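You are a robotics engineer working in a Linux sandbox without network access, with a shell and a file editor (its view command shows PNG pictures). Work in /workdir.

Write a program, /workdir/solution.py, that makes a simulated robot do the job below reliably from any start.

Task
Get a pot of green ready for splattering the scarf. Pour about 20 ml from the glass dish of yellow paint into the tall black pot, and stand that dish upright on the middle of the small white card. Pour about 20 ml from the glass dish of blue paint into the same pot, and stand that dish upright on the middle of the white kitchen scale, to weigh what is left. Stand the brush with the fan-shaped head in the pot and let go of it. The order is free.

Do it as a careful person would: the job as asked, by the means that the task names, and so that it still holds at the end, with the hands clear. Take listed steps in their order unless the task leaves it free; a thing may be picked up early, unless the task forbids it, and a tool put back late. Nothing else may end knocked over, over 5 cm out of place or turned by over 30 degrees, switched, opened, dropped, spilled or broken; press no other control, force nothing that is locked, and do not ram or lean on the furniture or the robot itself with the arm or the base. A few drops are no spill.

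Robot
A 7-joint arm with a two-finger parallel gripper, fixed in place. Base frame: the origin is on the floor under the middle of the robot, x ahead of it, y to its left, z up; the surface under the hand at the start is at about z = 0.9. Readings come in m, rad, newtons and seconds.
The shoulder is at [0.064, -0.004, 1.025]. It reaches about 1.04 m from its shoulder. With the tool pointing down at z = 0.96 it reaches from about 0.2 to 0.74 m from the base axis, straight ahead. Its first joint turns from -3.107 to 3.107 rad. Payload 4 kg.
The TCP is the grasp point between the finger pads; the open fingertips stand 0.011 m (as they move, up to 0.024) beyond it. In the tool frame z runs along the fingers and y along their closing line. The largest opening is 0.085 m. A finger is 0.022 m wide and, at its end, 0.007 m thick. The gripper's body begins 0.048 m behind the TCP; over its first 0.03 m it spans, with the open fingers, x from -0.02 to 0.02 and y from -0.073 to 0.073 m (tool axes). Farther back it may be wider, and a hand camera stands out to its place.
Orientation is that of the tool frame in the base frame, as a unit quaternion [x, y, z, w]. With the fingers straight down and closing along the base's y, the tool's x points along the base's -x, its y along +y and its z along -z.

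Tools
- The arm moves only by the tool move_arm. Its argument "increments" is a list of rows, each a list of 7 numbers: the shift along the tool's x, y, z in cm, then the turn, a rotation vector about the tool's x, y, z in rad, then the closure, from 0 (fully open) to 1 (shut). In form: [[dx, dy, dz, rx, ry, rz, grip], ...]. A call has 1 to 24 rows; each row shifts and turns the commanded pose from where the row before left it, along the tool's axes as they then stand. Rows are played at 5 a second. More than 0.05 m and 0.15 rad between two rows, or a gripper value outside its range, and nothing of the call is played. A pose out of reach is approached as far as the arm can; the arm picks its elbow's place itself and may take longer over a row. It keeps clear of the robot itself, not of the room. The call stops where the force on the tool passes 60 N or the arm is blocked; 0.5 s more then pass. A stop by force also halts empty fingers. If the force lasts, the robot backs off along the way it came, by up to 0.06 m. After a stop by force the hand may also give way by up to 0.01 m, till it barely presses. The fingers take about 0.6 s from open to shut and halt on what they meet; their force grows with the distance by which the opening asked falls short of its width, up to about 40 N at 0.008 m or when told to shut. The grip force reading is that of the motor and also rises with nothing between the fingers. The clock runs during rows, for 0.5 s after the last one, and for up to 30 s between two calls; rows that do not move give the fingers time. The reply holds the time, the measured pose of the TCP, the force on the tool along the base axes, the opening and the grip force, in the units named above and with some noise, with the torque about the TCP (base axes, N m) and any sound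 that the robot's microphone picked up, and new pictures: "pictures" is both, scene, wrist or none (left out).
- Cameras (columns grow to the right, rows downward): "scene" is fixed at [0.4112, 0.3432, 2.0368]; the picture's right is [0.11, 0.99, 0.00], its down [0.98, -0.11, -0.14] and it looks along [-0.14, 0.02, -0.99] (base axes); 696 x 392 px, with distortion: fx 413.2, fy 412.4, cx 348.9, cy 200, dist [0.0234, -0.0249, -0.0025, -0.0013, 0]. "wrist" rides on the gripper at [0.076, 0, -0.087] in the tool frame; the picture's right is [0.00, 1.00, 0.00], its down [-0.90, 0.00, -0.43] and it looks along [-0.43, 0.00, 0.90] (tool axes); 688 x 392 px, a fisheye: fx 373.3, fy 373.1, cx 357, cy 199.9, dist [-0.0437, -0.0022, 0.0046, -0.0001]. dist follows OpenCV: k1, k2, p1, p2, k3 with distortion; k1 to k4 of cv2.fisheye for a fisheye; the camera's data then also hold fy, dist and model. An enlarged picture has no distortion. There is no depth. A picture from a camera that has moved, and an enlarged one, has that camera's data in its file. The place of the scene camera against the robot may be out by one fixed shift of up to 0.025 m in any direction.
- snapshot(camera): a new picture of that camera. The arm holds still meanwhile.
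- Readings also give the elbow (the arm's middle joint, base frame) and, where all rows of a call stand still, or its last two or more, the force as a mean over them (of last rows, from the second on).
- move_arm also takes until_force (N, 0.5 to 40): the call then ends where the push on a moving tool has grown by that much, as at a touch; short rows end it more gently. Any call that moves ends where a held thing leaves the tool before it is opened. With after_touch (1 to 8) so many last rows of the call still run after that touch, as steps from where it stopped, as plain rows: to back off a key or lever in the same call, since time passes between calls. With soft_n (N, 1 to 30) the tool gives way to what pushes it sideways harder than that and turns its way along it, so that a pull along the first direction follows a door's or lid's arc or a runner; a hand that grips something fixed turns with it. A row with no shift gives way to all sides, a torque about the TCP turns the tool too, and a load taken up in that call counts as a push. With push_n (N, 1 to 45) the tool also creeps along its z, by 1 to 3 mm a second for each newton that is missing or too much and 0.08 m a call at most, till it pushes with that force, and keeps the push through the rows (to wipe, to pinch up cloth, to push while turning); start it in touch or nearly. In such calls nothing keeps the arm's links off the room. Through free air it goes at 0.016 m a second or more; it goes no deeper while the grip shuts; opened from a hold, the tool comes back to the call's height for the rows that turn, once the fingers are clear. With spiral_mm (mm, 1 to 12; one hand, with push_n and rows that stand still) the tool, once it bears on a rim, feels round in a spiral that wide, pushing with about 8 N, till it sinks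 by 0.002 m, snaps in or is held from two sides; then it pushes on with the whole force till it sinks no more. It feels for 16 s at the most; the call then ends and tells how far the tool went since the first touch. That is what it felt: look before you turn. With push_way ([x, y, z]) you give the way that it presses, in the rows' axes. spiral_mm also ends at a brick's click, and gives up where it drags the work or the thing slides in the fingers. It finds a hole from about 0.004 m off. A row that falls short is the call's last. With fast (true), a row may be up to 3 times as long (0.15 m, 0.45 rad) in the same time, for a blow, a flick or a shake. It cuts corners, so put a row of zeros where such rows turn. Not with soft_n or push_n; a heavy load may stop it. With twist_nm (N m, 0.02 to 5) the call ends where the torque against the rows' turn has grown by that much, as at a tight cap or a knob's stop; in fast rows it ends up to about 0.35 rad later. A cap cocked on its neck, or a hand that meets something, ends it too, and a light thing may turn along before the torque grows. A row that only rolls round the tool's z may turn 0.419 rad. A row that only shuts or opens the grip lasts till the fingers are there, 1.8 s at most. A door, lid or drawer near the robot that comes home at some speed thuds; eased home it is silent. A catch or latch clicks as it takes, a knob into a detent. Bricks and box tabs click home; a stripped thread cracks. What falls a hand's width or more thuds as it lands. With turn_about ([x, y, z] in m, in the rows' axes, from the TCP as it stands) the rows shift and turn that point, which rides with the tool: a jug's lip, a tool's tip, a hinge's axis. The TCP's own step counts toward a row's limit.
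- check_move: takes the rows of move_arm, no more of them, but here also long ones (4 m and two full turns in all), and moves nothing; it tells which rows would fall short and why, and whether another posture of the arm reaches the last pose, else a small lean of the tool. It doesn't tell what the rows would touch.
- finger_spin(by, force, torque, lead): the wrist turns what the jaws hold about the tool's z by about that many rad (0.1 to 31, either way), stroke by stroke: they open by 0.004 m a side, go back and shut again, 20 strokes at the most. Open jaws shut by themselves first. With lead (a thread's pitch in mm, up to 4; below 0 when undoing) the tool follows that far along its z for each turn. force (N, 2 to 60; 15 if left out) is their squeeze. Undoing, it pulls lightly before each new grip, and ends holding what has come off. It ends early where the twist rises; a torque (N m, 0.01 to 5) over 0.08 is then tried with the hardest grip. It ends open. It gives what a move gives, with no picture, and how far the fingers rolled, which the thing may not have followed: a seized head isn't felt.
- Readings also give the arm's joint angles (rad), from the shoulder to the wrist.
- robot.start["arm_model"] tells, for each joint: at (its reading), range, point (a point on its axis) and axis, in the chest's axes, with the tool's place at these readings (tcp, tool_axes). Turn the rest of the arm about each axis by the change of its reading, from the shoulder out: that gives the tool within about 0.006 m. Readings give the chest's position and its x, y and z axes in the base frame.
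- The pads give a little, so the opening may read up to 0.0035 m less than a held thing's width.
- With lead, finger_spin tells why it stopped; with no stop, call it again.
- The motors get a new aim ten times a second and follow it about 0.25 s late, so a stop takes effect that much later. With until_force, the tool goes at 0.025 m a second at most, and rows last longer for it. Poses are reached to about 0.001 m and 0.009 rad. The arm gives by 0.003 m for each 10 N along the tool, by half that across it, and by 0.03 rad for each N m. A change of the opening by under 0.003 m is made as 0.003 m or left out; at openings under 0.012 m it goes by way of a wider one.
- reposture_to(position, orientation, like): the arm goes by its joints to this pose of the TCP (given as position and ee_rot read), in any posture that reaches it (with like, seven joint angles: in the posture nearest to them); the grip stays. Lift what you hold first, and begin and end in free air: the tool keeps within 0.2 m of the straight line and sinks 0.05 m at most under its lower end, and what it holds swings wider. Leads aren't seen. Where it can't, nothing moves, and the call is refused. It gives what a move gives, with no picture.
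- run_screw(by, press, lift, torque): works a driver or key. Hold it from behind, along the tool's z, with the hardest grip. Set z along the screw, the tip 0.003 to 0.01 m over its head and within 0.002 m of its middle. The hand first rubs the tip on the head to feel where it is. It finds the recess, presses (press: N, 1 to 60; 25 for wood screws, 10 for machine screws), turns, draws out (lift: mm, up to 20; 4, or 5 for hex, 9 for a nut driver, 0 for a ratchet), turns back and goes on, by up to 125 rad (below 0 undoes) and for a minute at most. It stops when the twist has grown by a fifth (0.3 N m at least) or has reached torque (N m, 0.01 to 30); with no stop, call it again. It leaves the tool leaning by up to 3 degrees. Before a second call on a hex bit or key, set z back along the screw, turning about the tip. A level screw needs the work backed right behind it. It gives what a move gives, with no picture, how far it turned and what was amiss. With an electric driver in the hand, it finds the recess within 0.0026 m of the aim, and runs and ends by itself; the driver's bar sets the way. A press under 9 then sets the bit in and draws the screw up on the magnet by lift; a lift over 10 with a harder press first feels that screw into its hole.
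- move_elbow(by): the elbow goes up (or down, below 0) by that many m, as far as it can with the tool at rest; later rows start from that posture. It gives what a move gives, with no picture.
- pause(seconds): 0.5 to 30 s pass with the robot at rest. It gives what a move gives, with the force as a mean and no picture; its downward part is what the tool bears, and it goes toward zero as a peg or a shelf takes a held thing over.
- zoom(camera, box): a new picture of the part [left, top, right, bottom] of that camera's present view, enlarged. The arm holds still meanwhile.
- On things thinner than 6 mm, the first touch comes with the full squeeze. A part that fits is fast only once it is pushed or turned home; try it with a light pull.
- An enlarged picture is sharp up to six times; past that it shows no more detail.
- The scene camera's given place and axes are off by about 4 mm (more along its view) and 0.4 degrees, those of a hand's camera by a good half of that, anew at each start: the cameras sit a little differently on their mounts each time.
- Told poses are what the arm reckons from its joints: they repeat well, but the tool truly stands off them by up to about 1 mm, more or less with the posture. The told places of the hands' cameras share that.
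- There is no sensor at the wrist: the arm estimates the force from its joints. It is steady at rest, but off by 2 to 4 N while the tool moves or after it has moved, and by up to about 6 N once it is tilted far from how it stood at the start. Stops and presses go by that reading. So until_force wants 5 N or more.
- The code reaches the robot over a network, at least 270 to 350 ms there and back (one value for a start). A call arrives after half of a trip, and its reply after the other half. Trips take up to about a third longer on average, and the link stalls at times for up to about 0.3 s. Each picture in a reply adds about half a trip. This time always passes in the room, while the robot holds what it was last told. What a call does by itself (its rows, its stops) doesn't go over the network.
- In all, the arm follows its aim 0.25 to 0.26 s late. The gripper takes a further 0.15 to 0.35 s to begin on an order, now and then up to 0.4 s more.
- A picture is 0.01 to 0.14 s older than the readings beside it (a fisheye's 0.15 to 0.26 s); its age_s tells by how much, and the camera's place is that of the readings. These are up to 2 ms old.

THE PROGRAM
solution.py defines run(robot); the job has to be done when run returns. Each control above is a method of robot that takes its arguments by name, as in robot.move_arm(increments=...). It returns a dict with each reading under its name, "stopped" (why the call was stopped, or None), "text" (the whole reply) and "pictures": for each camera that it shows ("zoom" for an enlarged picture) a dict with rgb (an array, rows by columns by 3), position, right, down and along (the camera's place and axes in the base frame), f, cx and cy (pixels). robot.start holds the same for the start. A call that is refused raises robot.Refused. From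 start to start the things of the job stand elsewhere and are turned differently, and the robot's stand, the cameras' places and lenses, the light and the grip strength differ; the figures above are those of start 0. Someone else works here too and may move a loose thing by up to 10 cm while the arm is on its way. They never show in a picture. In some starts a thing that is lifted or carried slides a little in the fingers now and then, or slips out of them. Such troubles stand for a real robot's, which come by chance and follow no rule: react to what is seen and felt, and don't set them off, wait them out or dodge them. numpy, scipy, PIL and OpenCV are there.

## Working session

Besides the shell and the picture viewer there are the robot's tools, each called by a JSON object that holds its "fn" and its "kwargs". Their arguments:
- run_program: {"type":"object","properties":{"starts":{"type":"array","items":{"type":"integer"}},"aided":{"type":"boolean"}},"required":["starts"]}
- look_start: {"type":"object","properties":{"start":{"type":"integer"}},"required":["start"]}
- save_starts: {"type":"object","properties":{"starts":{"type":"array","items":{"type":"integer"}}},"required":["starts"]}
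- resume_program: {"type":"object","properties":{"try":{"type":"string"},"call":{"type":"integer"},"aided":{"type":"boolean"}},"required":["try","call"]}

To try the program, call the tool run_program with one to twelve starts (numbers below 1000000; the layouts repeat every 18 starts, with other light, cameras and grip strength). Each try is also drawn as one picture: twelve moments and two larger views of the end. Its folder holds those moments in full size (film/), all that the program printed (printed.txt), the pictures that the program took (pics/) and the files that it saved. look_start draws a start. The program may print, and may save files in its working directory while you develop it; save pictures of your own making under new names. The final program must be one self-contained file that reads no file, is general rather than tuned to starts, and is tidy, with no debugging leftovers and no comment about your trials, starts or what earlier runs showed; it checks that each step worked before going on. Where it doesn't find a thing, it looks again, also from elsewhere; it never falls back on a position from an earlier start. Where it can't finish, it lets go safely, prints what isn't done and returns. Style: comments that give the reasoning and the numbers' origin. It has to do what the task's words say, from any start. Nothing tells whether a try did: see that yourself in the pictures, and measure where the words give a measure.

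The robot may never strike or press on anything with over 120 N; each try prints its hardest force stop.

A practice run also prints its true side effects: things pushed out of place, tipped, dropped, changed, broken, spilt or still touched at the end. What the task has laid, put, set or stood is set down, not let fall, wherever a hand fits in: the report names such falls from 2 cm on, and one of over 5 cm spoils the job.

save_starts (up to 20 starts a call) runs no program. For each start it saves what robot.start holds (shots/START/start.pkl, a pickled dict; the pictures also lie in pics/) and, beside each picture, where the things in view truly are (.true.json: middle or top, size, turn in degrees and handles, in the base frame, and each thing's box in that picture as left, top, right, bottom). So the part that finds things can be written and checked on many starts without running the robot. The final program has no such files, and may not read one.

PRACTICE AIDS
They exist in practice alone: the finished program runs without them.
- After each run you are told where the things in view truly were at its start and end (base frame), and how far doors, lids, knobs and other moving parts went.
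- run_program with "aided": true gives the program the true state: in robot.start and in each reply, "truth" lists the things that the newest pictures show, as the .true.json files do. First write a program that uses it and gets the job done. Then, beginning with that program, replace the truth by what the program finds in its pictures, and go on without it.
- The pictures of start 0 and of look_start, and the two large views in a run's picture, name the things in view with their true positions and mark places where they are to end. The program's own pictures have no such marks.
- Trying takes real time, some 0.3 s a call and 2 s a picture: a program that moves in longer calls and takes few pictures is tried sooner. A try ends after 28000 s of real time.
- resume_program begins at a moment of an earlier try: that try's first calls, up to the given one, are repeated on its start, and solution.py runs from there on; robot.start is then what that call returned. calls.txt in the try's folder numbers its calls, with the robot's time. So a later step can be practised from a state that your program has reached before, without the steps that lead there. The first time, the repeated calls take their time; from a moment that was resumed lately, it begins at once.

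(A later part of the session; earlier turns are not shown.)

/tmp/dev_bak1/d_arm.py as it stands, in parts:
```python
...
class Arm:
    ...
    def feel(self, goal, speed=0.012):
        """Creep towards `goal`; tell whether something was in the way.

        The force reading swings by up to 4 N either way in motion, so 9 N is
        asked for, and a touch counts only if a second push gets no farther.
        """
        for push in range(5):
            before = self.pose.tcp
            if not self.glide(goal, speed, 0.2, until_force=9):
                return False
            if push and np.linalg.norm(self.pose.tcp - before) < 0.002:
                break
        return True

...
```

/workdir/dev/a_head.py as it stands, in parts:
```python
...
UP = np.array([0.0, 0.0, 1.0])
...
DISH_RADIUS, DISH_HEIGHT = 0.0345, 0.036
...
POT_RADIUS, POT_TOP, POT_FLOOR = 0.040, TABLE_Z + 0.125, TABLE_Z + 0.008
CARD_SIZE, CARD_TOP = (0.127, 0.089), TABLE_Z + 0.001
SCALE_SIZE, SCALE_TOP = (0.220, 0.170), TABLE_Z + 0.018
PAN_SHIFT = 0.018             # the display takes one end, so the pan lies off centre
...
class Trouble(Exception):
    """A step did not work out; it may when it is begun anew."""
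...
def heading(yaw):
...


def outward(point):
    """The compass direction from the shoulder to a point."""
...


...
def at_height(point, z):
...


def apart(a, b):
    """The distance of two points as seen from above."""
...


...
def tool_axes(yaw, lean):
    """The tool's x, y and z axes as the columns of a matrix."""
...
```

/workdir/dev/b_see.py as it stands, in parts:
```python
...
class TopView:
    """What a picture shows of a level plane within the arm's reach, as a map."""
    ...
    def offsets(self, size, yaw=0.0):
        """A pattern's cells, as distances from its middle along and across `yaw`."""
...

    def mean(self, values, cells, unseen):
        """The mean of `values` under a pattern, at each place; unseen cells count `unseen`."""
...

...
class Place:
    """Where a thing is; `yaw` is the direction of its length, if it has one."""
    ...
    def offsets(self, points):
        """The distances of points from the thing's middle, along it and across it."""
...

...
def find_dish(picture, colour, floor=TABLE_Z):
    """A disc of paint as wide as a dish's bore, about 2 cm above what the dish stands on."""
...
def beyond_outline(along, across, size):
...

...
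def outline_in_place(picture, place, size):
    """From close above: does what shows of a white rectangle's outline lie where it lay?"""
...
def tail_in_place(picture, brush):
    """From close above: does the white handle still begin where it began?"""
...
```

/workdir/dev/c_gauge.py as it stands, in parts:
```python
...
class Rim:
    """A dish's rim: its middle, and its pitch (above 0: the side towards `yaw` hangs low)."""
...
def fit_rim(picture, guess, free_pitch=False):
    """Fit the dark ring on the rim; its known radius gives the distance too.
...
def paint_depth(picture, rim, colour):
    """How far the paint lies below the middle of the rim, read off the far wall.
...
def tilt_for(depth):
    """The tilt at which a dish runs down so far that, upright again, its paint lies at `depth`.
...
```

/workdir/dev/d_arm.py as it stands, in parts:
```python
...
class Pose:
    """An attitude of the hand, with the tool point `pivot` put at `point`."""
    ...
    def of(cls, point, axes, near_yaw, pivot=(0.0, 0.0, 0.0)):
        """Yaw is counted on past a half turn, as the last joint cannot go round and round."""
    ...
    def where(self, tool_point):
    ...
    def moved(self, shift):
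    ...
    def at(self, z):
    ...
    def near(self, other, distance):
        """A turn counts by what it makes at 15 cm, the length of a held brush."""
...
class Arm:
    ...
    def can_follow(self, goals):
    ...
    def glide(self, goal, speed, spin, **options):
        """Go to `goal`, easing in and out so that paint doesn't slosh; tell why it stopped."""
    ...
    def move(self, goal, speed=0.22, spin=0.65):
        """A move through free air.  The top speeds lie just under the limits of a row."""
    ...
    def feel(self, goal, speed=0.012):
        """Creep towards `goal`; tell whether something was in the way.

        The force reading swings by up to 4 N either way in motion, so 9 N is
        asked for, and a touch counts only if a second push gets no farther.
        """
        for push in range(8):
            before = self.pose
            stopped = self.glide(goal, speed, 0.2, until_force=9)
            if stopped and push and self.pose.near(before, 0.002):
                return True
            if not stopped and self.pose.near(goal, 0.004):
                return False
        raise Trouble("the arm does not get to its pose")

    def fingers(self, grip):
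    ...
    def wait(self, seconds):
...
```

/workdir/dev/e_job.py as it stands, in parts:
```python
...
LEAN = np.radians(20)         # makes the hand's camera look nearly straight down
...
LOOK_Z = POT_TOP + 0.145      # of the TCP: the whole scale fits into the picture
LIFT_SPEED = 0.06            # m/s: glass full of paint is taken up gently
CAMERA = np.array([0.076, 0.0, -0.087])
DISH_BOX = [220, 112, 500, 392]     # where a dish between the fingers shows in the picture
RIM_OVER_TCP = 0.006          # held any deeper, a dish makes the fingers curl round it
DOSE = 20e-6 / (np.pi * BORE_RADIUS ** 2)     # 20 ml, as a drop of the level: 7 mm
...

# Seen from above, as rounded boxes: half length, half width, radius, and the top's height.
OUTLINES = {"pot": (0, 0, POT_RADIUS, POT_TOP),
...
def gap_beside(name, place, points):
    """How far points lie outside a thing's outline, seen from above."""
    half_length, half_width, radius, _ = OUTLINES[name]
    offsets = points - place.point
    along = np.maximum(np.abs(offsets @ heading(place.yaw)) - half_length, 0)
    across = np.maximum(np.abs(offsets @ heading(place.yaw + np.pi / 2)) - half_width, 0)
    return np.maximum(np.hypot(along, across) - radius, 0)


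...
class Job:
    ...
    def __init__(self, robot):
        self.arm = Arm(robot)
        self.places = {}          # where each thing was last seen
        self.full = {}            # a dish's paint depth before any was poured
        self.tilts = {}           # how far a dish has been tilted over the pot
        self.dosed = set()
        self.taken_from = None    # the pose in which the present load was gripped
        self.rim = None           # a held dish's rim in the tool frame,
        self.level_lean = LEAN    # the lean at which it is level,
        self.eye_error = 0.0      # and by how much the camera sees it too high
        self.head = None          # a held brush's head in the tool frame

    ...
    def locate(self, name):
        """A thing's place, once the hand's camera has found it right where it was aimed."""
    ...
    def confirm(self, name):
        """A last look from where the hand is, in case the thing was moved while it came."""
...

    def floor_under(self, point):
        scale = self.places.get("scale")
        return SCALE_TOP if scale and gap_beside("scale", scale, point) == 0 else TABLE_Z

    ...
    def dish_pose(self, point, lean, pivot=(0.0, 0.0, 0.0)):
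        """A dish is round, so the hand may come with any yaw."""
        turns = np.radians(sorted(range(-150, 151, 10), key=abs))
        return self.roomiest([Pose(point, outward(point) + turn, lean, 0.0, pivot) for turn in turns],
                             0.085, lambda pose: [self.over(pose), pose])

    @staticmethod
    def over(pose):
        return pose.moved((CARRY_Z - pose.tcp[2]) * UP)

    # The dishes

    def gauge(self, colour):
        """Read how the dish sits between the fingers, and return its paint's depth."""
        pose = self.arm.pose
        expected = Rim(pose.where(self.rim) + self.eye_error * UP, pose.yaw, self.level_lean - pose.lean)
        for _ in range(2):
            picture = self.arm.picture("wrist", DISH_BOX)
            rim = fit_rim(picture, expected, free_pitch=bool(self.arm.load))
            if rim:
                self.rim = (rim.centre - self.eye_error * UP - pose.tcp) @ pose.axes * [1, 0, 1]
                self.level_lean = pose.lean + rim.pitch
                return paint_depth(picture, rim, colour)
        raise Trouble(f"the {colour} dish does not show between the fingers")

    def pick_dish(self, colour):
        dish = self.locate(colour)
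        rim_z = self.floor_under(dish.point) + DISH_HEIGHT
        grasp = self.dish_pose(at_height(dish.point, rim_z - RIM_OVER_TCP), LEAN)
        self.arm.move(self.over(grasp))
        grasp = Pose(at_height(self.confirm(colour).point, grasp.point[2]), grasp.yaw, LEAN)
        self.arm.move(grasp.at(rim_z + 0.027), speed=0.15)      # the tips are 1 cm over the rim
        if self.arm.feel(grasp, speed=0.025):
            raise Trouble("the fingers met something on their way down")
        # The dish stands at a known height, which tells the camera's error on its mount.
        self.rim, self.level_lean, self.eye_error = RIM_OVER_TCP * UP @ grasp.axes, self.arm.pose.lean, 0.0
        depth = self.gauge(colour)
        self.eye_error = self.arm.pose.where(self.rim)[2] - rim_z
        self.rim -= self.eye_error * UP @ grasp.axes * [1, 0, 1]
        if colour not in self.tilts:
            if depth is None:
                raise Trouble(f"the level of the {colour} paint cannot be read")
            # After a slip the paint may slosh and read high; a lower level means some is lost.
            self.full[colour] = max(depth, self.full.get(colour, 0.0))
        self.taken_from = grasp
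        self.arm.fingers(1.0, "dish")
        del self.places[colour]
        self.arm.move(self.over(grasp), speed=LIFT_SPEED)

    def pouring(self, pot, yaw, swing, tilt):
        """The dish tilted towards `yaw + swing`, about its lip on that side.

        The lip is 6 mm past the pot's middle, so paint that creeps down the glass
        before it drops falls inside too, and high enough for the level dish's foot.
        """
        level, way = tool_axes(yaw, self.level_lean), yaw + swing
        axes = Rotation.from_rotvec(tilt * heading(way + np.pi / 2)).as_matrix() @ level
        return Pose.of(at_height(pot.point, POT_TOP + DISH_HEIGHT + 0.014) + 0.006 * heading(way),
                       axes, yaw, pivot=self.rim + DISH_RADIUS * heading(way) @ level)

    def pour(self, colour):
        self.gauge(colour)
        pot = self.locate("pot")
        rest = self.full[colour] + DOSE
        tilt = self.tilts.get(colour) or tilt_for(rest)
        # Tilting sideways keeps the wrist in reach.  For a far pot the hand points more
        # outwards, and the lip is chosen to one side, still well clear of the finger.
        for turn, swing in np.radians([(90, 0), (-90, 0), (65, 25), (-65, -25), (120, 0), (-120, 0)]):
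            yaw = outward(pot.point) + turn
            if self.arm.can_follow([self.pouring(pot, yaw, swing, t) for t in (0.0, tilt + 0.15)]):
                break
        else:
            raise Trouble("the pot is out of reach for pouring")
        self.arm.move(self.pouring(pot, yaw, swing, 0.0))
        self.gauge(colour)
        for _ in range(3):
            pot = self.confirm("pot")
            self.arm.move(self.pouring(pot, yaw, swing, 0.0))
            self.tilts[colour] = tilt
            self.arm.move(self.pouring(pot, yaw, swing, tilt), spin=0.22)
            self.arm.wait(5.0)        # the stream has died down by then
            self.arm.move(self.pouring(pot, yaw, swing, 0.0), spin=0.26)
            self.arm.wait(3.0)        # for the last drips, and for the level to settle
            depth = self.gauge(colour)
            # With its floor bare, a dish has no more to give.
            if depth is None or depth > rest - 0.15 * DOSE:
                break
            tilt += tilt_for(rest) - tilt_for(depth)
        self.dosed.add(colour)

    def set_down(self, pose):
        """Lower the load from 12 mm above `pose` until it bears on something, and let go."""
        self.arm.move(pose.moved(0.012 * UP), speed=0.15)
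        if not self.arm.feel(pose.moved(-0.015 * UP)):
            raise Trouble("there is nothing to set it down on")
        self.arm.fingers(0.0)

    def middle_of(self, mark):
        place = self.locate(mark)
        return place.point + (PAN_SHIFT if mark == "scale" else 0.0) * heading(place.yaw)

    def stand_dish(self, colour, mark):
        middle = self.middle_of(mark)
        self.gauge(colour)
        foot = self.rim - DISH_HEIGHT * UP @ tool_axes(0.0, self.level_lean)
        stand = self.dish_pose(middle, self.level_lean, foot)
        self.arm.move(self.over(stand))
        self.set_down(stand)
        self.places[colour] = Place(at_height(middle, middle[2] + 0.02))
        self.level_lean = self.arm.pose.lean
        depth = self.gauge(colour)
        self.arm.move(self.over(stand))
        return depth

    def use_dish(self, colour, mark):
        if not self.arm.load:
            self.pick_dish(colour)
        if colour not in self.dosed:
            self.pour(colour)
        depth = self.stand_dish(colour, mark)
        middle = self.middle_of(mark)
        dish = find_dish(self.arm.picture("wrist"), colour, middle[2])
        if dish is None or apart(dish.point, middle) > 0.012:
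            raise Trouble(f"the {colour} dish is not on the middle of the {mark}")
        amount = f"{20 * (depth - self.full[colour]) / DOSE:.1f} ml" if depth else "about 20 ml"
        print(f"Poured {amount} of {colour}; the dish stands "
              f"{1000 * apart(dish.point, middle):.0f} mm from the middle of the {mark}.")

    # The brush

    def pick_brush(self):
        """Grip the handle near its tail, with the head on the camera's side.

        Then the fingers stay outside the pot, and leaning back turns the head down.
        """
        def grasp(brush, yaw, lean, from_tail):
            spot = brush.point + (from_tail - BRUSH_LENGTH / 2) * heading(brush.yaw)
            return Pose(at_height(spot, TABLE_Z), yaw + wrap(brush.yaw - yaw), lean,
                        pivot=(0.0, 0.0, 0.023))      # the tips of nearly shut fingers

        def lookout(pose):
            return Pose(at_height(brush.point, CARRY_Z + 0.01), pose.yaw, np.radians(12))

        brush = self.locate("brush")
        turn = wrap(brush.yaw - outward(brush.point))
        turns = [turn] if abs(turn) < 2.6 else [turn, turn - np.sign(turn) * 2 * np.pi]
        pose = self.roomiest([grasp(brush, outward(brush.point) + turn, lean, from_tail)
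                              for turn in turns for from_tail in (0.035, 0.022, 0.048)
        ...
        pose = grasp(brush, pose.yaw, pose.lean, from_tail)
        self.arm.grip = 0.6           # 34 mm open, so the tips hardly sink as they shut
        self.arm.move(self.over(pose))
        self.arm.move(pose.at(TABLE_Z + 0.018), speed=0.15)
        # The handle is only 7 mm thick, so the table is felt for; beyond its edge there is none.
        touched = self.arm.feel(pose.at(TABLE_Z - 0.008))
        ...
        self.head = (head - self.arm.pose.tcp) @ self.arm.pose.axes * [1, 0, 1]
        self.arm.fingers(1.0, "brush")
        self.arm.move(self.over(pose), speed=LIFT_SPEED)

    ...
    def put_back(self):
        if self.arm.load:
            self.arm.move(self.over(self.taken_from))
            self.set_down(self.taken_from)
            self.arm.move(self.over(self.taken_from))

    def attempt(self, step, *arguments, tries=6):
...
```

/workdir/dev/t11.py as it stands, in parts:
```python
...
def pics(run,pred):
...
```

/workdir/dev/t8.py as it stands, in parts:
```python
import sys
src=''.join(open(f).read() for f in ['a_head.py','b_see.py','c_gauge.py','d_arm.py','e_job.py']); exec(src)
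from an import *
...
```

```bash
cd /workdir/dev; python3 - <<'E'
def sub(f,a,b):
    s=open(f).read(); assert s.count(a)==1,(f,a,s.count(a)); open(f,'w').write(s.replace(a,b))
sub('d_arm.py','''            before = self.pose
            stopped = self.glide(goal, speed, 0.2, until_force=9)
            if stopped and push and self.pose.near(before, 0.002):''','''            before = self.pose.tcp
            stopped = self.glide(goal, speed, 0.2, until_force=9)
            if stopped and push and np.linalg.norm(self.pose.tcp - before) < 0.002:''')
s=open('e_job.py').read()
a=s.index('    # The dishes\n'); b=s.index('    # The brush\n')
s=s[:a]+'''    # The dishes

    def gauge(self, colour):
        """Read how the dish sits between the fingers, and return its paint's depth."""
        pose, held = self.arm.pose, bool(self.arm.load)
        # A held dish may have slid down, by as much as the pads are long.
        guesses = [Rim(pose.where(self.rim) + (self.eye_error - slide) * UP, pose.yaw,
                       self.level_lean - pose.lean) for slide in ((0.0, 0.015) if held else (0.0,))]
        for _ in range(2):
            picture = self.arm.picture("wrist", DISH_BOX)
            support, rim = max((fit_rim(picture, guess, free_pitch=held) for guess in guesses),
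                               key=lambda fit: fit[0])
            if support >= 30:
                self.rim = (rim.centre - self.eye_error * UP - pose.tcp) @ pose.axes * [1, 0, 1]
                # The pitch is read to a degree or so: small changes are mostly noise.
                change = pose.lean + rim.pitch - self.level_lean
                self.level_lean += change * np.clip(abs(change) / np.radians(3), 0.2, 1.0)
                return paint_depth(picture, rim, colour)
        raise Trouble(f"the {colour} dish does not show between the fingers")

    def foot(self):
        """The middle of a held dish's underside, in the tool frame."""
        return self.rim - DISH_HEIGHT * UP @ tool_axes(0.0, self.level_lean)

    def pick_dish(self, colour):
        dish = self.locate(colour)
        floor = self.floor_under(dish.point)
        rim_z = floor + DISH_HEIGHT
        grasp = self.dish_pose(at_height(dish.point, rim_z - RIM_OVER_TCP), LEAN)
        hover = rim_z + 0.027         # the tips are 1 cm over the rim
        self.arm.move(self.over(grasp))
        self.arm.move(grasp.at(hover), speed=0.15)
        grasp = Pose(at_height(self.confirm(colour).point, grasp.point[2]), grasp.yaw, LEAN)
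        self.arm.move(grasp.at(hover))
        if self.arm.feel(grasp, speed=0.025):
            raise Trouble("the fingers met something on their way down")
        # The dish stands at a known height, which tells the camera's error on its mount.
        self.rim = RIM_OVER_TCP * UP @ grasp.axes
        self.level_lean, self.eye_error = self.arm.pose.lean, 0.0
        depth = self.gauge(colour)
        self.eye_error = self.arm.pose.where(self.rim)[2] - rim_z
        self.rim -= self.eye_error * UP @ grasp.axes * [1, 0, 1]
        if colour not in self.tilts:
            if depth is None:
                raise Trouble(f"the level of the {colour} paint cannot be read")
            # Paint that has been shaken reads too high, so the lowest level counts.
            self.full[colour] = max(depth, self.full.get(colour, 0.0))
        self.taken_from = grasp.at(floor)
        self.arm.grasp("dish")
        self.arm.move(self.over(grasp), speed=LIFT_SPEED)
        del self.places[colour]

    def check_grip(self, colour):
        """A dish that hangs by its rim, or askew, is stood down to be gripped afresh."""
        self.gauge(colour)
        rim_height = (tool_axes(0.0, self.level_lean) @ self.rim)[2]
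        if rim_height < RIM_OVER_TCP - 0.012 or abs(self.level_lean - LEAN) > np.radians(12):
            self.put_back()
            self.places[colour] = Place(self.taken_from.point)
            raise Trouble(f"the {colour} dish had slid in the fingers")

    def pouring(self, pot, yaw, swing, tilt):
        """The dish tilted towards `yaw + swing`, about its lip on that side.

        The lip is 6 mm past the pot's middle, so paint that creeps down the glass
        before it drops falls inside too, and high enough for the level dish's foot.
        """
        level, way = tool_axes(yaw, self.level_lean), yaw + swing
        axes = Rotation.from_rotvec(tilt * heading(way + np.pi / 2)).as_matrix() @ level
        return Pose.of(at_height(pot.point, POT_TOP + DISH_HEIGHT + 0.014) + 0.006 * heading(way),
                       axes, yaw, pivot=self.rim + DISH_RADIUS * heading(way) @ level)

    def pour(self, colour):
        self.check_grip(colour)
        pot = self.locate("pot")
        rest = self.full[colour] + DOSE
        tilt = self.tilts.get(colour) or tilt_for(rest)
        # Tilting sideways keeps the wrist in reach.  For a far pot the hand points more
        # outwards, and the lip is chosen to one side, still well clear of the finger.
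        for turn, swing in np.radians([(90, 0), (-90, 0), (65, 25), (-65, -25), (120, 0), (-120, 0)]):
            yaw = outward(pot.point) + turn
            if self.arm.can_follow([self.pouring(pot, yaw, swing, t) for t in (0.0, tilt + 0.15)]):
                break
        else:
            raise Trouble("the pot is out of reach for pouring")
        self.arm.move(self.pouring(pot, yaw, swing, 0.0))
        self.check_grip(colour)
        for _ in range(3):
            pot, level_before = self.confirm("pot"), self.level_lean
            self.arm.move(self.pouring(pot, yaw, swing, 0.0))
            self.tilts[colour] = tilt
            self.arm.move(self.pouring(pot, yaw, swing, tilt), spin=0.22)
            self.arm.wait(5.0)        # the stream has thinned to drips by then
            self.arm.move(self.pouring(pot, yaw, swing, 0.0), spin=0.26)
            self.arm.wait(3.0)        # for the last drips, and for the level to settle
            depth = self.gauge(colour)
            # Stirred paint reads up to 5 ml too full, while the tilt doses to about 2 ml.
            # So only a gross shortfall is made up for, and by halves.
            if depth is not None and depth < rest - 0.4 * DOSE:
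                tilt += (tilt_for(rest) - tilt_for(depth)) / 2
            elif level_before - self.level_lean < np.radians(2.5):
                break                 # else the dish turned back in the grip and tilted too little
        self.dosed.add(colour)

    def set_down(self, pose, mark=None):
        """Lower the load from 3 cm above `pose` until it bears on something, and let go."""
        self.arm.move(self.over(pose))
        self.arm.move(pose.moved(0.03 * UP), speed=0.15)
        if mark and not outline_in_place(self.arm.picture("wrist"), self.places[mark], MARKS[mark][0]):
            self.doubt(mark)
        if not self.arm.feel(pose.moved(-0.015 * UP)):
            raise Trouble("there is nothing to set it down on")
        self.arm.fingers(0.0 if self.arm.load == "dish" else BRUSH_GRIP)

    def middle_of(self, mark):
        place = self.locate(mark)
        return place.point + MARKS[mark][1] * heading(place.yaw)

    def stand_dish(self, colour, mark):
        middle = self.middle_of(mark)
        self.gauge(colour)
        stand = self.dish_pose(middle, self.level_lean, self.foot())
        self.set_down(stand, mark)
        self.places[colour] = Place(middle)
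        self.level_lean = self.arm.pose.lean
        depth = self.gauge(colour)
        self.arm.move(self.over(stand))
        return depth

    def use_dish(self, colour, mark):
        if not self.arm.load:
            self.pick_dish(colour)
        if colour not in self.dosed:
            self.pour(colour)
        depth = self.stand_dish(colour, mark)
        middle = self.middle_of(mark)
        dish = find_dish(self.arm.picture("wrist"), colour, middle[2])
        if dish is None or apart(dish.point, middle) > 0.012:
            raise Trouble(f"the {colour} dish is not on the middle of the {mark}")
        amount = f"{20 * (depth - self.full[colour]) / DOSE:.0f} ml" if depth else "all that it could"
        print(f"Poured {amount} of {colour}; the dish stands "
              f"{1000 * apart(dish.point, middle):.0f} mm from the middle of the {mark}.")

'''+s[b:]
open('e_job.py','w').write(s)
sub('e_job.py','''LIFT_SPEED = 0.06            # m/s: glass full of paint is taken up gently
''','''LIFT_SPEED = 0.06             # m/s: things are taken up gently, as the dishes are full
BRUSH_GRIP = 0.6              # 34 mm open: the tips hardly sink as they shut from there
''')
sub('e_job.py','''# Seen from above, as rounded boxes''','''# What the dishes are stood on: its size, and how far its middle lies from its outline's.
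MARKS = {"card": (CARD_SIZE, 0.0), "scale": (SCALE_SIZE, PAN_SHIFT)}

# Seen from above, as rounded boxes''')
sub('e_job.py','''    offsets = points - place.point
    along = np.maximum(np.abs(offsets @ heading(place.yaw)) - half_length, 0)
    across = np.maximum(np.abs(offsets @ heading(place.yaw + np.pi / 2)) - half_width, 0)
    return np.maximum(np.hypot(along, across) - radius, 0)
''','''    along, across = np.abs(place.offsets(points))
    return np.maximum(np.hypot(np.maximum(along - half_length, 0),
                               np.maximum(across - half_width, 0)) - radius, 0)
''')
sub('e_job.py','''        self.dosed = set()
''','''        self.dosed, self.doubted = set(), set()
''')
sub('e_job.py','''    def floor_under(self, point):''','''    def doubt(self, name):
        """A close view shows only part of a thing, so it sends the hand back just once."""
        if name not in self.doubted:
            self.doubted.add(name)
            raise Trouble(f"{name} seems to have been moved")

    def floor_under(self, point):''')
sub('e_job.py','''        self.arm.grip = 0.6           # 34 mm open, so the tips hardly sink as they shut
''','''        self.arm.grip = BRUSH_GRIP
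''')
sub('e_job.py','''        # The handle is only 7 mm thick''','''        if not tail_in_place(self.arm.picture("wrist"), brush):
            self.doubt("brush")
        # The handle is only 7 mm thick''')
sub('e_job.py','''        self.arm.fingers(1.0, "brush")
''','''        self.arm.grasp("brush")
''')
sub('e_job.py','''        if self.arm.load:
            self.arm.move(self.over(self.taken_from))
            self.set_down(self.taken_from)
            self.arm.move(self.over(self.taken_from))
''','''        """Set the load down where it was taken from."""
        if self.arm.load:
            pose = self.taken_from
            if self.arm.load == "dish":
                pose = Pose(pose.point, pose.yaw, self.level_lean, pivot=self.foot())
            self.arm.move(self.arm.pose.at(max(self.arm.pose.tcp[2], LOOK_Z)))
            self.set_down(pose)
            self.arm.move(self.over(pose))
''')
sub('e_job.py','tries=6','tries=8')
E
cat > t13.py <<'E'
from t11 import *
for run in ['009_start9','009_start10','009_start11','009_start12']:
    for i,e,p,T in pics(run,lambda log,i,e:'_f:' in e['at'] and 'feel' in log[i+1]['at'] and 'pick_dish' not in e['at']):
        if 'set_down' in e['at']:
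            blue=p.rgb[280,344,2]>p.rgb[280,344,0]
            if blue: t=T['kitchen scale']; pl=Place(at_height(t['centre'],SCALE_TOP),np.radians(t['yaw']+90)); size=SCALE_SIZE
            else: t=T['blank gift card']; pl=Place(at_height(t['centre'],CARD_TOP),np.radians(t['yaw']+(90 if t['size'][0]<t['size'][1] else 0))); size=CARD_SIZE
            def sc(pl):
                view = TopView(p, pl.point[2]); beyond = beyond_outline(*pl.offsets(view.points), size)
                inner, outer = (view.white[(np.abs(beyond - gap) < 0.004) & (view.seen > 0)] for gap in (-0.010, 0.010))
                return round(float(inner.mean()-outer.mean()),2)
            print(run,i,'scale' if blue else 'card',sc(pl),[sc(Place(pl.point+0.035*heading(a),pl.yaw)) for a in np.arange(0,6.28,0.785)])
        elif 'pick_brush' in e['at']:
            t=T['fan brush']; pl=Place(t['centre'],np.radians(t['yaw']))
            if i==155: pl=Place([0.463,-0.154,0.904],np.radians(158))
            print(run,i,'brush',tail_in_place(p,pl),[tail_in_place(p,Place(pl.point+d*heading(pl.yaw),pl.yaw)) for d in (-0.04,-0.025,-0.01,-0.005,0.005,0.01,0.02,0.04)])
E
python3 t13.py; python3 t11.py 009_start12 009_start10 008_start7 008_start2| grep -v coarse; python3 t1.py 2>&1 | tail -30
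```

```text
009_start9 73 card 1.0 [-0.0, -0.08, -0.14, 0.44, nan, nan, -0.09, 0.06]
009_start9 129 scale 1.0 [-0.03, 0.26, -0.01, 0.36, -0.01, 0.48, 0.17, 0.5]
009_start9 146 brush True [np.False_, np.False_, np.True_, np.True_, np.True_, np.True_, np.False_, np.False_]
009_start10 73 card 1.0 [0.01, 0.15, 0.03, 0.27, nan, -0.07, -0.13, 0.18]
009_start10 152 scale 1.0 [-0.05, 0.29, -0.02, 0.28, -0.15, 0.62, 0.02, 0.58]
009_start10 180 brush True [np.False_, np.True_, np.True_, np.True_, np.True_, np.True_, np.False_, np.False_]
009_start11 50 card 1.0 [0.25, 0.04, 0.03, -0.38, nan, nan, 0.51, 0.0]
009_start11 106 scale 1.0 [-0.11, 0.22, 0.04, 0.4, 0.08, 0.58, 0.02, 0.52]
009_start11 123 brush True [np.False_, np.True_, np.True_, np.True_, np.True_, np.True_, np.False_, np.False_]
009_start12 50 card 1.0 [-0.29, -0.15, 0.6, nan, 0.0, -0.19, 0.09, -0.11]
009_start12 129 scale 0.99 [0.19, -0.03, 0.41, 0.04, 0.46, 0.16, 0.49, -0.21]
009_start12 155 brush False [np.False_, np.False_, np.False_, np.False_, np.False_, np.False_, np.False_, np.False_]
009_start12 176 brush True [np.False_, np.False_, np.True_, np.True_, np.True_, np.True_, np.False_, np.False_]
009_start12 140 locate:717 (np.float32(2.48), array([ 1., -2.,  0.]), 158) [0.463, -0.154, 0.904]
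009_start12 144 confirm:728 (np.float32(2.39), array([-1., -1.,  0.]), 158) [0.463, -0.154, 0.904]
009_start12 148 locate:717 (np.float32(2.42), array([ 2., -2.,  0.]), 158) [0.463, -0.154, 0.904]
009_start12 152 confirm:728 (np.float32(2.47), array([-0., -1.,  0.]), 158) [0.463, -0.154, 0.904]
009_start12 165 locate:717 (np.float32(1.68), array([-0., -2.,  0.]), 155) [0.489, -0.238, 0.904]
009_start12 168 locate:717 (np.float32(2.4), array([ 2., -2.,  0.]), 155) [0.489, -0.238, 0.904]
009_start12 173 confirm:728 (np.float32(2.47), array([-1., -1.,  0.]), 155) [0.489, -0.238, 0.904]
009_start10 163 locate:717 (np.float32(2.35), array([-4.,  1.,  0.]), 324) [0.313, 0.227, 0.904]
009_start10 165 locate:717 (np.float32(2.24), array([-2.,  1.,  0.]), 324) [0.313, 0.227, 0.904]
009_start10 168 confirm:728 (np.float32(2.42), array([-3.,  3.,  0.]), 324) [0.313, 0.227, 0.904]
009_start10 174 locate:717 (np.float32(2.31), array([-3.,  1.,  0.]), 324) [0.313, 0.227, 0.904]
009_start10 177 confirm:728 (np.float32(2.39), array([-2.,  3.,  0.]), 324) [0.313, 0.227, 0.904]
008_start7 95 locate:717 (np.float32(2.46), array([-1.,  4.,  0.]), 321) [0.277, 0.254, 0.904]
008_start7 98 confirm:728 (np.float32(2.47), array([-1., -0.,  0.]), 322) [0.277, 0.254, 0.904]
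008_start7 108 locate:717 (np.float32(2.48), array([-0.,  4.,  0.]), 321) [0.331, 0.212, 0.904]
008_start7 110 locate:717 (np.float32(2.47), array([1., 3., 0.]), 322) [0.331, 0.212, 0.904]
008_start7 113 confirm:728 (np.float32(2.47), array([ 0., -0.,  0.]), 322) [0.331, 0.212, 0.904]
008_start2 79 locate:717 (np.float32(2.46), array([-3.,  3.,  0.]), 295) [0.299, 0.274, 0.904]
008_start2 83 confirm:728 (np.float32(2.48), array([-1.,  2.,  0.]), 295) [0.299, 0.274, 0.904]
s  6 yel    0    2   0 1.00 | blu   -2    8   0 1.00 | pot   -1    5   0 0.99 | car    2   -1   0 0.88 | sca   -2    8   0 0.69 | bru   -3   -0  -0 2.47 3.6s
s  7 yel  -11   -6   0 1.00 | blu ---------------- | pot  -13   -3   0 0.78 | car  -10  -12   0 0.73 | sca  -17    6   0 0.65 | bru  -17   -6   1 1.59 3.3s
s  8 yel    7   -4   0 1.00 | blu    5   -3   0 0.97 | pot    7   -5   0 0.97 | car    9   -6   0 0.94 | sca    7   -4   0 0.81 | bru    8   -8  -1 2.46 3.8s
s  9 yel   -6  -11   0 1.00 | blu  -12   -5   0 1.00 | pot   -7   -9   0 0.97 | car   -6  -15   0 0.84 | sca  -12   -7   0 0.79 | bru  -11  -12  -0 2.43 3.5s
s 10 yel    7   -2   0 0.75 | blu    2   -2   0 1.00 | pot    6   -3   0 0.99 | car ---------------- | sca    1    0   0 0.87 | bru  -44   30 -179 1.46 3.1s
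s 11 yel  -11    7   0 1.00 | blu  -15    9   0 0.99 | pot  -13    7   0 0.98 | car  -11    5   0 0.90 | sca  -16   10   0 0.88 | bru  -15    8  -0 1.71 3.2s
s 12 yel   -2   16   0 1.00 | blu   -5   20   0 0.99 | pot   -4   17   0 0.97 | car   -2   13   0 0.95 | sca   -5   19   0 0.95 | bru   -4   14   0 2.29 3.5s
s 13 yel  -17   -8   0 1.00 | blu  -20   -6   0 0.99 | pot  -17   -8   0 0.98 | car  -16  -11   0 0.92 | sca  -21   -7   0 0.87 | bru  -17  -11   0 2.39 3.5s
s 14 yel   -5    5   0 1.00 | blu  -10    9   0 1.00 | pot   -6    6   0 0.97 | car   -5    4   0 0.90 | sca  -13   12   0 0.87 | bru   -6    2   0 2.41 3.2s
s 15 yel    3   -8   0 1.00 | blu   -0   -3   0 0.99 | pot    4   -6   0 0.98 | car    5   -9   0 0.97 | sca    1   -4   0 0.89 | bru    1   -8   0 2.49 4.2s
s 16 yel   -8    6   0 1.00 | blu   -8    9   0 0.99 | pot   -8    5   0 0.96 | car   -7    4   0 0.91 | sca   -8    7   0 0.90 | bru  -11    8   0 2.43 4.2s
s 17 yel   13  -10   0 1.00 | blu    9   -8   0 1.00 | pot   13   -9   0 0.98 | car   14  -12   0 0.87 | sca    9   -8   0 0.87 | bru    9   -8   0 2.47 4.5s
w  0 yel ---------------- | blu   -1   11   0 0.99 | pot    1    8   0 0.88 | car    2    5   0 0.66 | sca ---------------- | bru   -2    8  -0 2.47 3.2s
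w  1 yel   -1   -1   0 0.99 | blu   -1    2   0 0.99 | pot   -2   -1   0 0.65 | car ---------------- | sca ---------------- | bru ---------------- 2.3s
w  2 yel   -4   -4   0 0.72 | blu   -1   -2   0 0.97 | pot   -1   -3   0 0.69 | car ---------------- | sca ---------------- | bru   -2   -0   0 2.46 2.7s
w  3 yel    3   -1   0 1.00 | blu    1    2   0 1.00 | pot    2    0   0 0.80 | car ---------------- | sca ---------------- | bru    2   -2   0 2.37 2.3s
w  4 yel    1    0   0 0.99 | blu ---------------- | pot    2    2   0 0.56 | car   -4    0   0 0.67 | sca   -2    2   0 0.85 | bru   -2    0   0 2.39 2.5s
w  5 yel ---------------- | blu    1    0   0 0.97 | pot    2    5   0 0.80 | car   -1    2   0 0.94 | sca ---------------- | bru   -2    3   0 2.49 2.9s
w  6 yel   -1    2   0 0.97 | blu    1   -0   0 0.99 | pot   -3    3   0 0.79 | car   -4   10   0 0.77 | sca    1   -1   0 0.90 | bru   -1    2  -1 2.20 3.0s
w  7 yel   -2   -5   0 0.82 | blu   -2   -4   0 1.00 | pot   -4   -4   0 0.93 | car ---------------- | sca ---------------- | bru   -6   -3   1 2.45 2.9s
w  8 yel   -4    0   0 1.00 | blu    0    1   0 0.98 | pot    1    1   0 0.57 | car -326  708   0 0.63 | sca   -2   -1   0 0.80 | bru ---------------- 2.9s
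w  9 yel ---------------- | blu   -0  -11   0 0.86 | pot   -1   -1   0 0.63 | car   -4   -4   0 0.78 | sca ---------------- | bru    0   -3   0 2.40 3.1s
w 10 yel    5   -2   0 1.00 | blu ---------------- | pot    4   -3   0 0.97 | car    3   -2   0 0.86 | sca ---------------- | bru    1    0   0 1.40 3.2s
w 11 yel   -1    2   0 0.95 | blu   -4    2   0 0.60 | pot   -3    3   0 0.83 | car ---------------- | sca ---------------- | bru ---------------- 3.0s
w 12 yel   -2    1   0 0.93 | blu ---------------- | pot   -3   -1   0 0.81 | car   -6    3   0 0.72 | sca   -3   -4   0 0.71 | bru   -2   -1  -0 1.81 3.3s
w 13 yel ---------------- | blu   -1   -5   0 0.98 | pot    1    2   0 0.81 | car   -2   -1   0 0.91 | sca ---------------- | bru    2   -2   1 2.34 3.2s
w 14 yel ---------------- | blu   -4  -12   0 0.83 | pot   -2    0   0 0.69 | car ---------------- | sca ---------------- | bru   -2   -5   1 1.94 3.2s
w 15 yel    1   -0   0 0.98 | blu    1    1   0 0.98 | pot    5    1   0 0.62 | car    0   -1   0 0.92 | sca    2   -2   0 0.73 | bru   -1   -0   0 2.13 3.5s
w 16 yel   -2   -7   0 0.95 | blu   -1   -0   0 0.98 | pot ---------------- | car   -3   -5   0 0.67 | sca ---------------- | bru   -5    0  -0 2.37 3.5s
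w 17 yel    0   -3   0 0.96 | blu    0   -3   0 0.97 | pot   -0   -3   0 0.55 | car ---------------- | sca    0   -6   0 0.71 | bru   -2   -1   0 2.47 3.0s/workdir/dev/t13.py:11: RuntimeWarning: Mean of empty slice.
  return round(float(inner.mean()-outer.mean()),2)
numpy/_core/_methods.py:144: RuntimeWarning: invalid value encountered in divide
  ret = ret.dtype.type(ret / rcount)
```

```bash
cd /workdir/dev; ls -la; cat build.sh; wc -l *.py
```

```text
total 196
drwxr-xr-x 2 agent agent  4096 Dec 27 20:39 .
drwxr-xr-x 7 agent agent  4096 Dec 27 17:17 ..
-rw-r--r-- 1 agent agent  2595 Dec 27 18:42 a_head.py
-rw-r--r-- 1 agent agent  1963 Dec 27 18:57 an.py
-rw-r--r-- 1 agent agent 16488 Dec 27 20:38 b_see.py
-rwxr-xr-x 1 agent agent   300 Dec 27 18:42 build.sh
-rw-r--r-- 1 agent agent  4715 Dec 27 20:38 c_gauge.py
-rw-r--r-- 1 agent agent  7595 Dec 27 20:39 d_arm.py
-rw-r--r-- 1 agent agent  2389 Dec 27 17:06 e1.py
-rw-r--r-- 1 agent agent  3356 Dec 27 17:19 e2.py
-rw-r--r-- 1 agent agent  3157 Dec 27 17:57 e3.py
-rw-r--r-- 1 agent agent  1715 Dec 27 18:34 e4.py
-rw-r--r-- 1 agent agent 22465 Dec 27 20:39 e_job.py
-rw-r--r-- 1 agent agent  1432 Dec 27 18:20 k1.py
-rw-r--r-- 1 agent agent  3090 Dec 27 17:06 lib0.py
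-rw-r--r-- 1 agent agent   981 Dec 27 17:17 mont.py
-rw-r--r-- 1 agent agent   901 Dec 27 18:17 p1.py
-rw-r--r-- 1 agent agent  2888 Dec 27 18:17 p2.py
-rw-r--r-- 1 agent agent   918 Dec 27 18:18 p3.py
-rw-r--r-- 1 agent agent   277 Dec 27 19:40 sc.py
-rw-r--r-- 1 agent agent  1377 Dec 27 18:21 t1.py
-rw-r--r-- 1 agent agent  1388 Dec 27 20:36 t10.py
-rw-r--r-- 1 agent agent  1213 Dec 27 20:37 t11.py
-rw-r--r-- 1 agent agent  1122 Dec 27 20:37 t12.py
-rw-r--r-- 1 agent agent  1388 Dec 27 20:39 t13.py
-rw-r--r-- 1 agent agent  1089 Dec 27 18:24 t2.py
-rw-r--r-- 1 agent agent  1676 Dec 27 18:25 t3.py
-rw-r--r-- 1 agent agent   557 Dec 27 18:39 t4.py
-rw-r--r-- 1 agent agent   366 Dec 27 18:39 t5.py
-rw-r--r-- 1 agent agent  1369 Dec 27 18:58 t6.py
-rw-r--r-- 1 agent agent   720 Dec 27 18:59 t7.py
-rw-r--r-- 1 agent agent   811 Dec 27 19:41 t8.py
-rw-r--r-- 1 agent agent  1482 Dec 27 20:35 t9.py
-rw-r--r-- 1 agent agent  1685 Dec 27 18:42 z_rec.py
-rw-r--r-- 1 agent agent   121 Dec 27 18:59 z_swap.py
-rw-r--r-- 1 agent agent   469 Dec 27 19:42 z_x1.py
-rw-r--r-- 1 agent agent   579 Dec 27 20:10 z_x2.py
-rw-r--r-- 1 agent agent   369 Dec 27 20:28 z_x3.py
#!/bin/bash
cd /workdir/dev
if [ "$1" = dev ]; then cat a_head.py b_see.py c_gauge.py d_arm.py e_job.py z_rec.py $2 > ../solution.py
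else cat a_head.py b_see.py c_gauge.py d_arm.py e_job.py > ../solution.py; fi
python3 -c "import ast;ast.parse(open('../solution.py').read())" && wc -l ../solution.py
   78 a_head.py
   30 an.py
  327 b_see.py
   95 c_gauge.py
  161 d_arm.py
   50 e1.py
   61 e2.py
   47 e3.py
   28 e4.py
  444 e_job.py
   31 k1.py
   66 lib0.py
   17 mont.py
   18 p1.py
   49 p2.py
   16 p3.py
    7 sc.py
   29 t1.py
   22 t10.py
   22 t11.py
   19 t12.py
   16 t13.py
   17 t2.py
   27 t3.py
    7 t4.py
    8 t5.py
   25 t6.py
   16 t7.py
   17 t8.py
   31 t9.py
   36 z_rec.py
    2 z_swap.py
   21 z_x1.py
   12 z_x2.py
   11 z_x3.py
 1863 total
```

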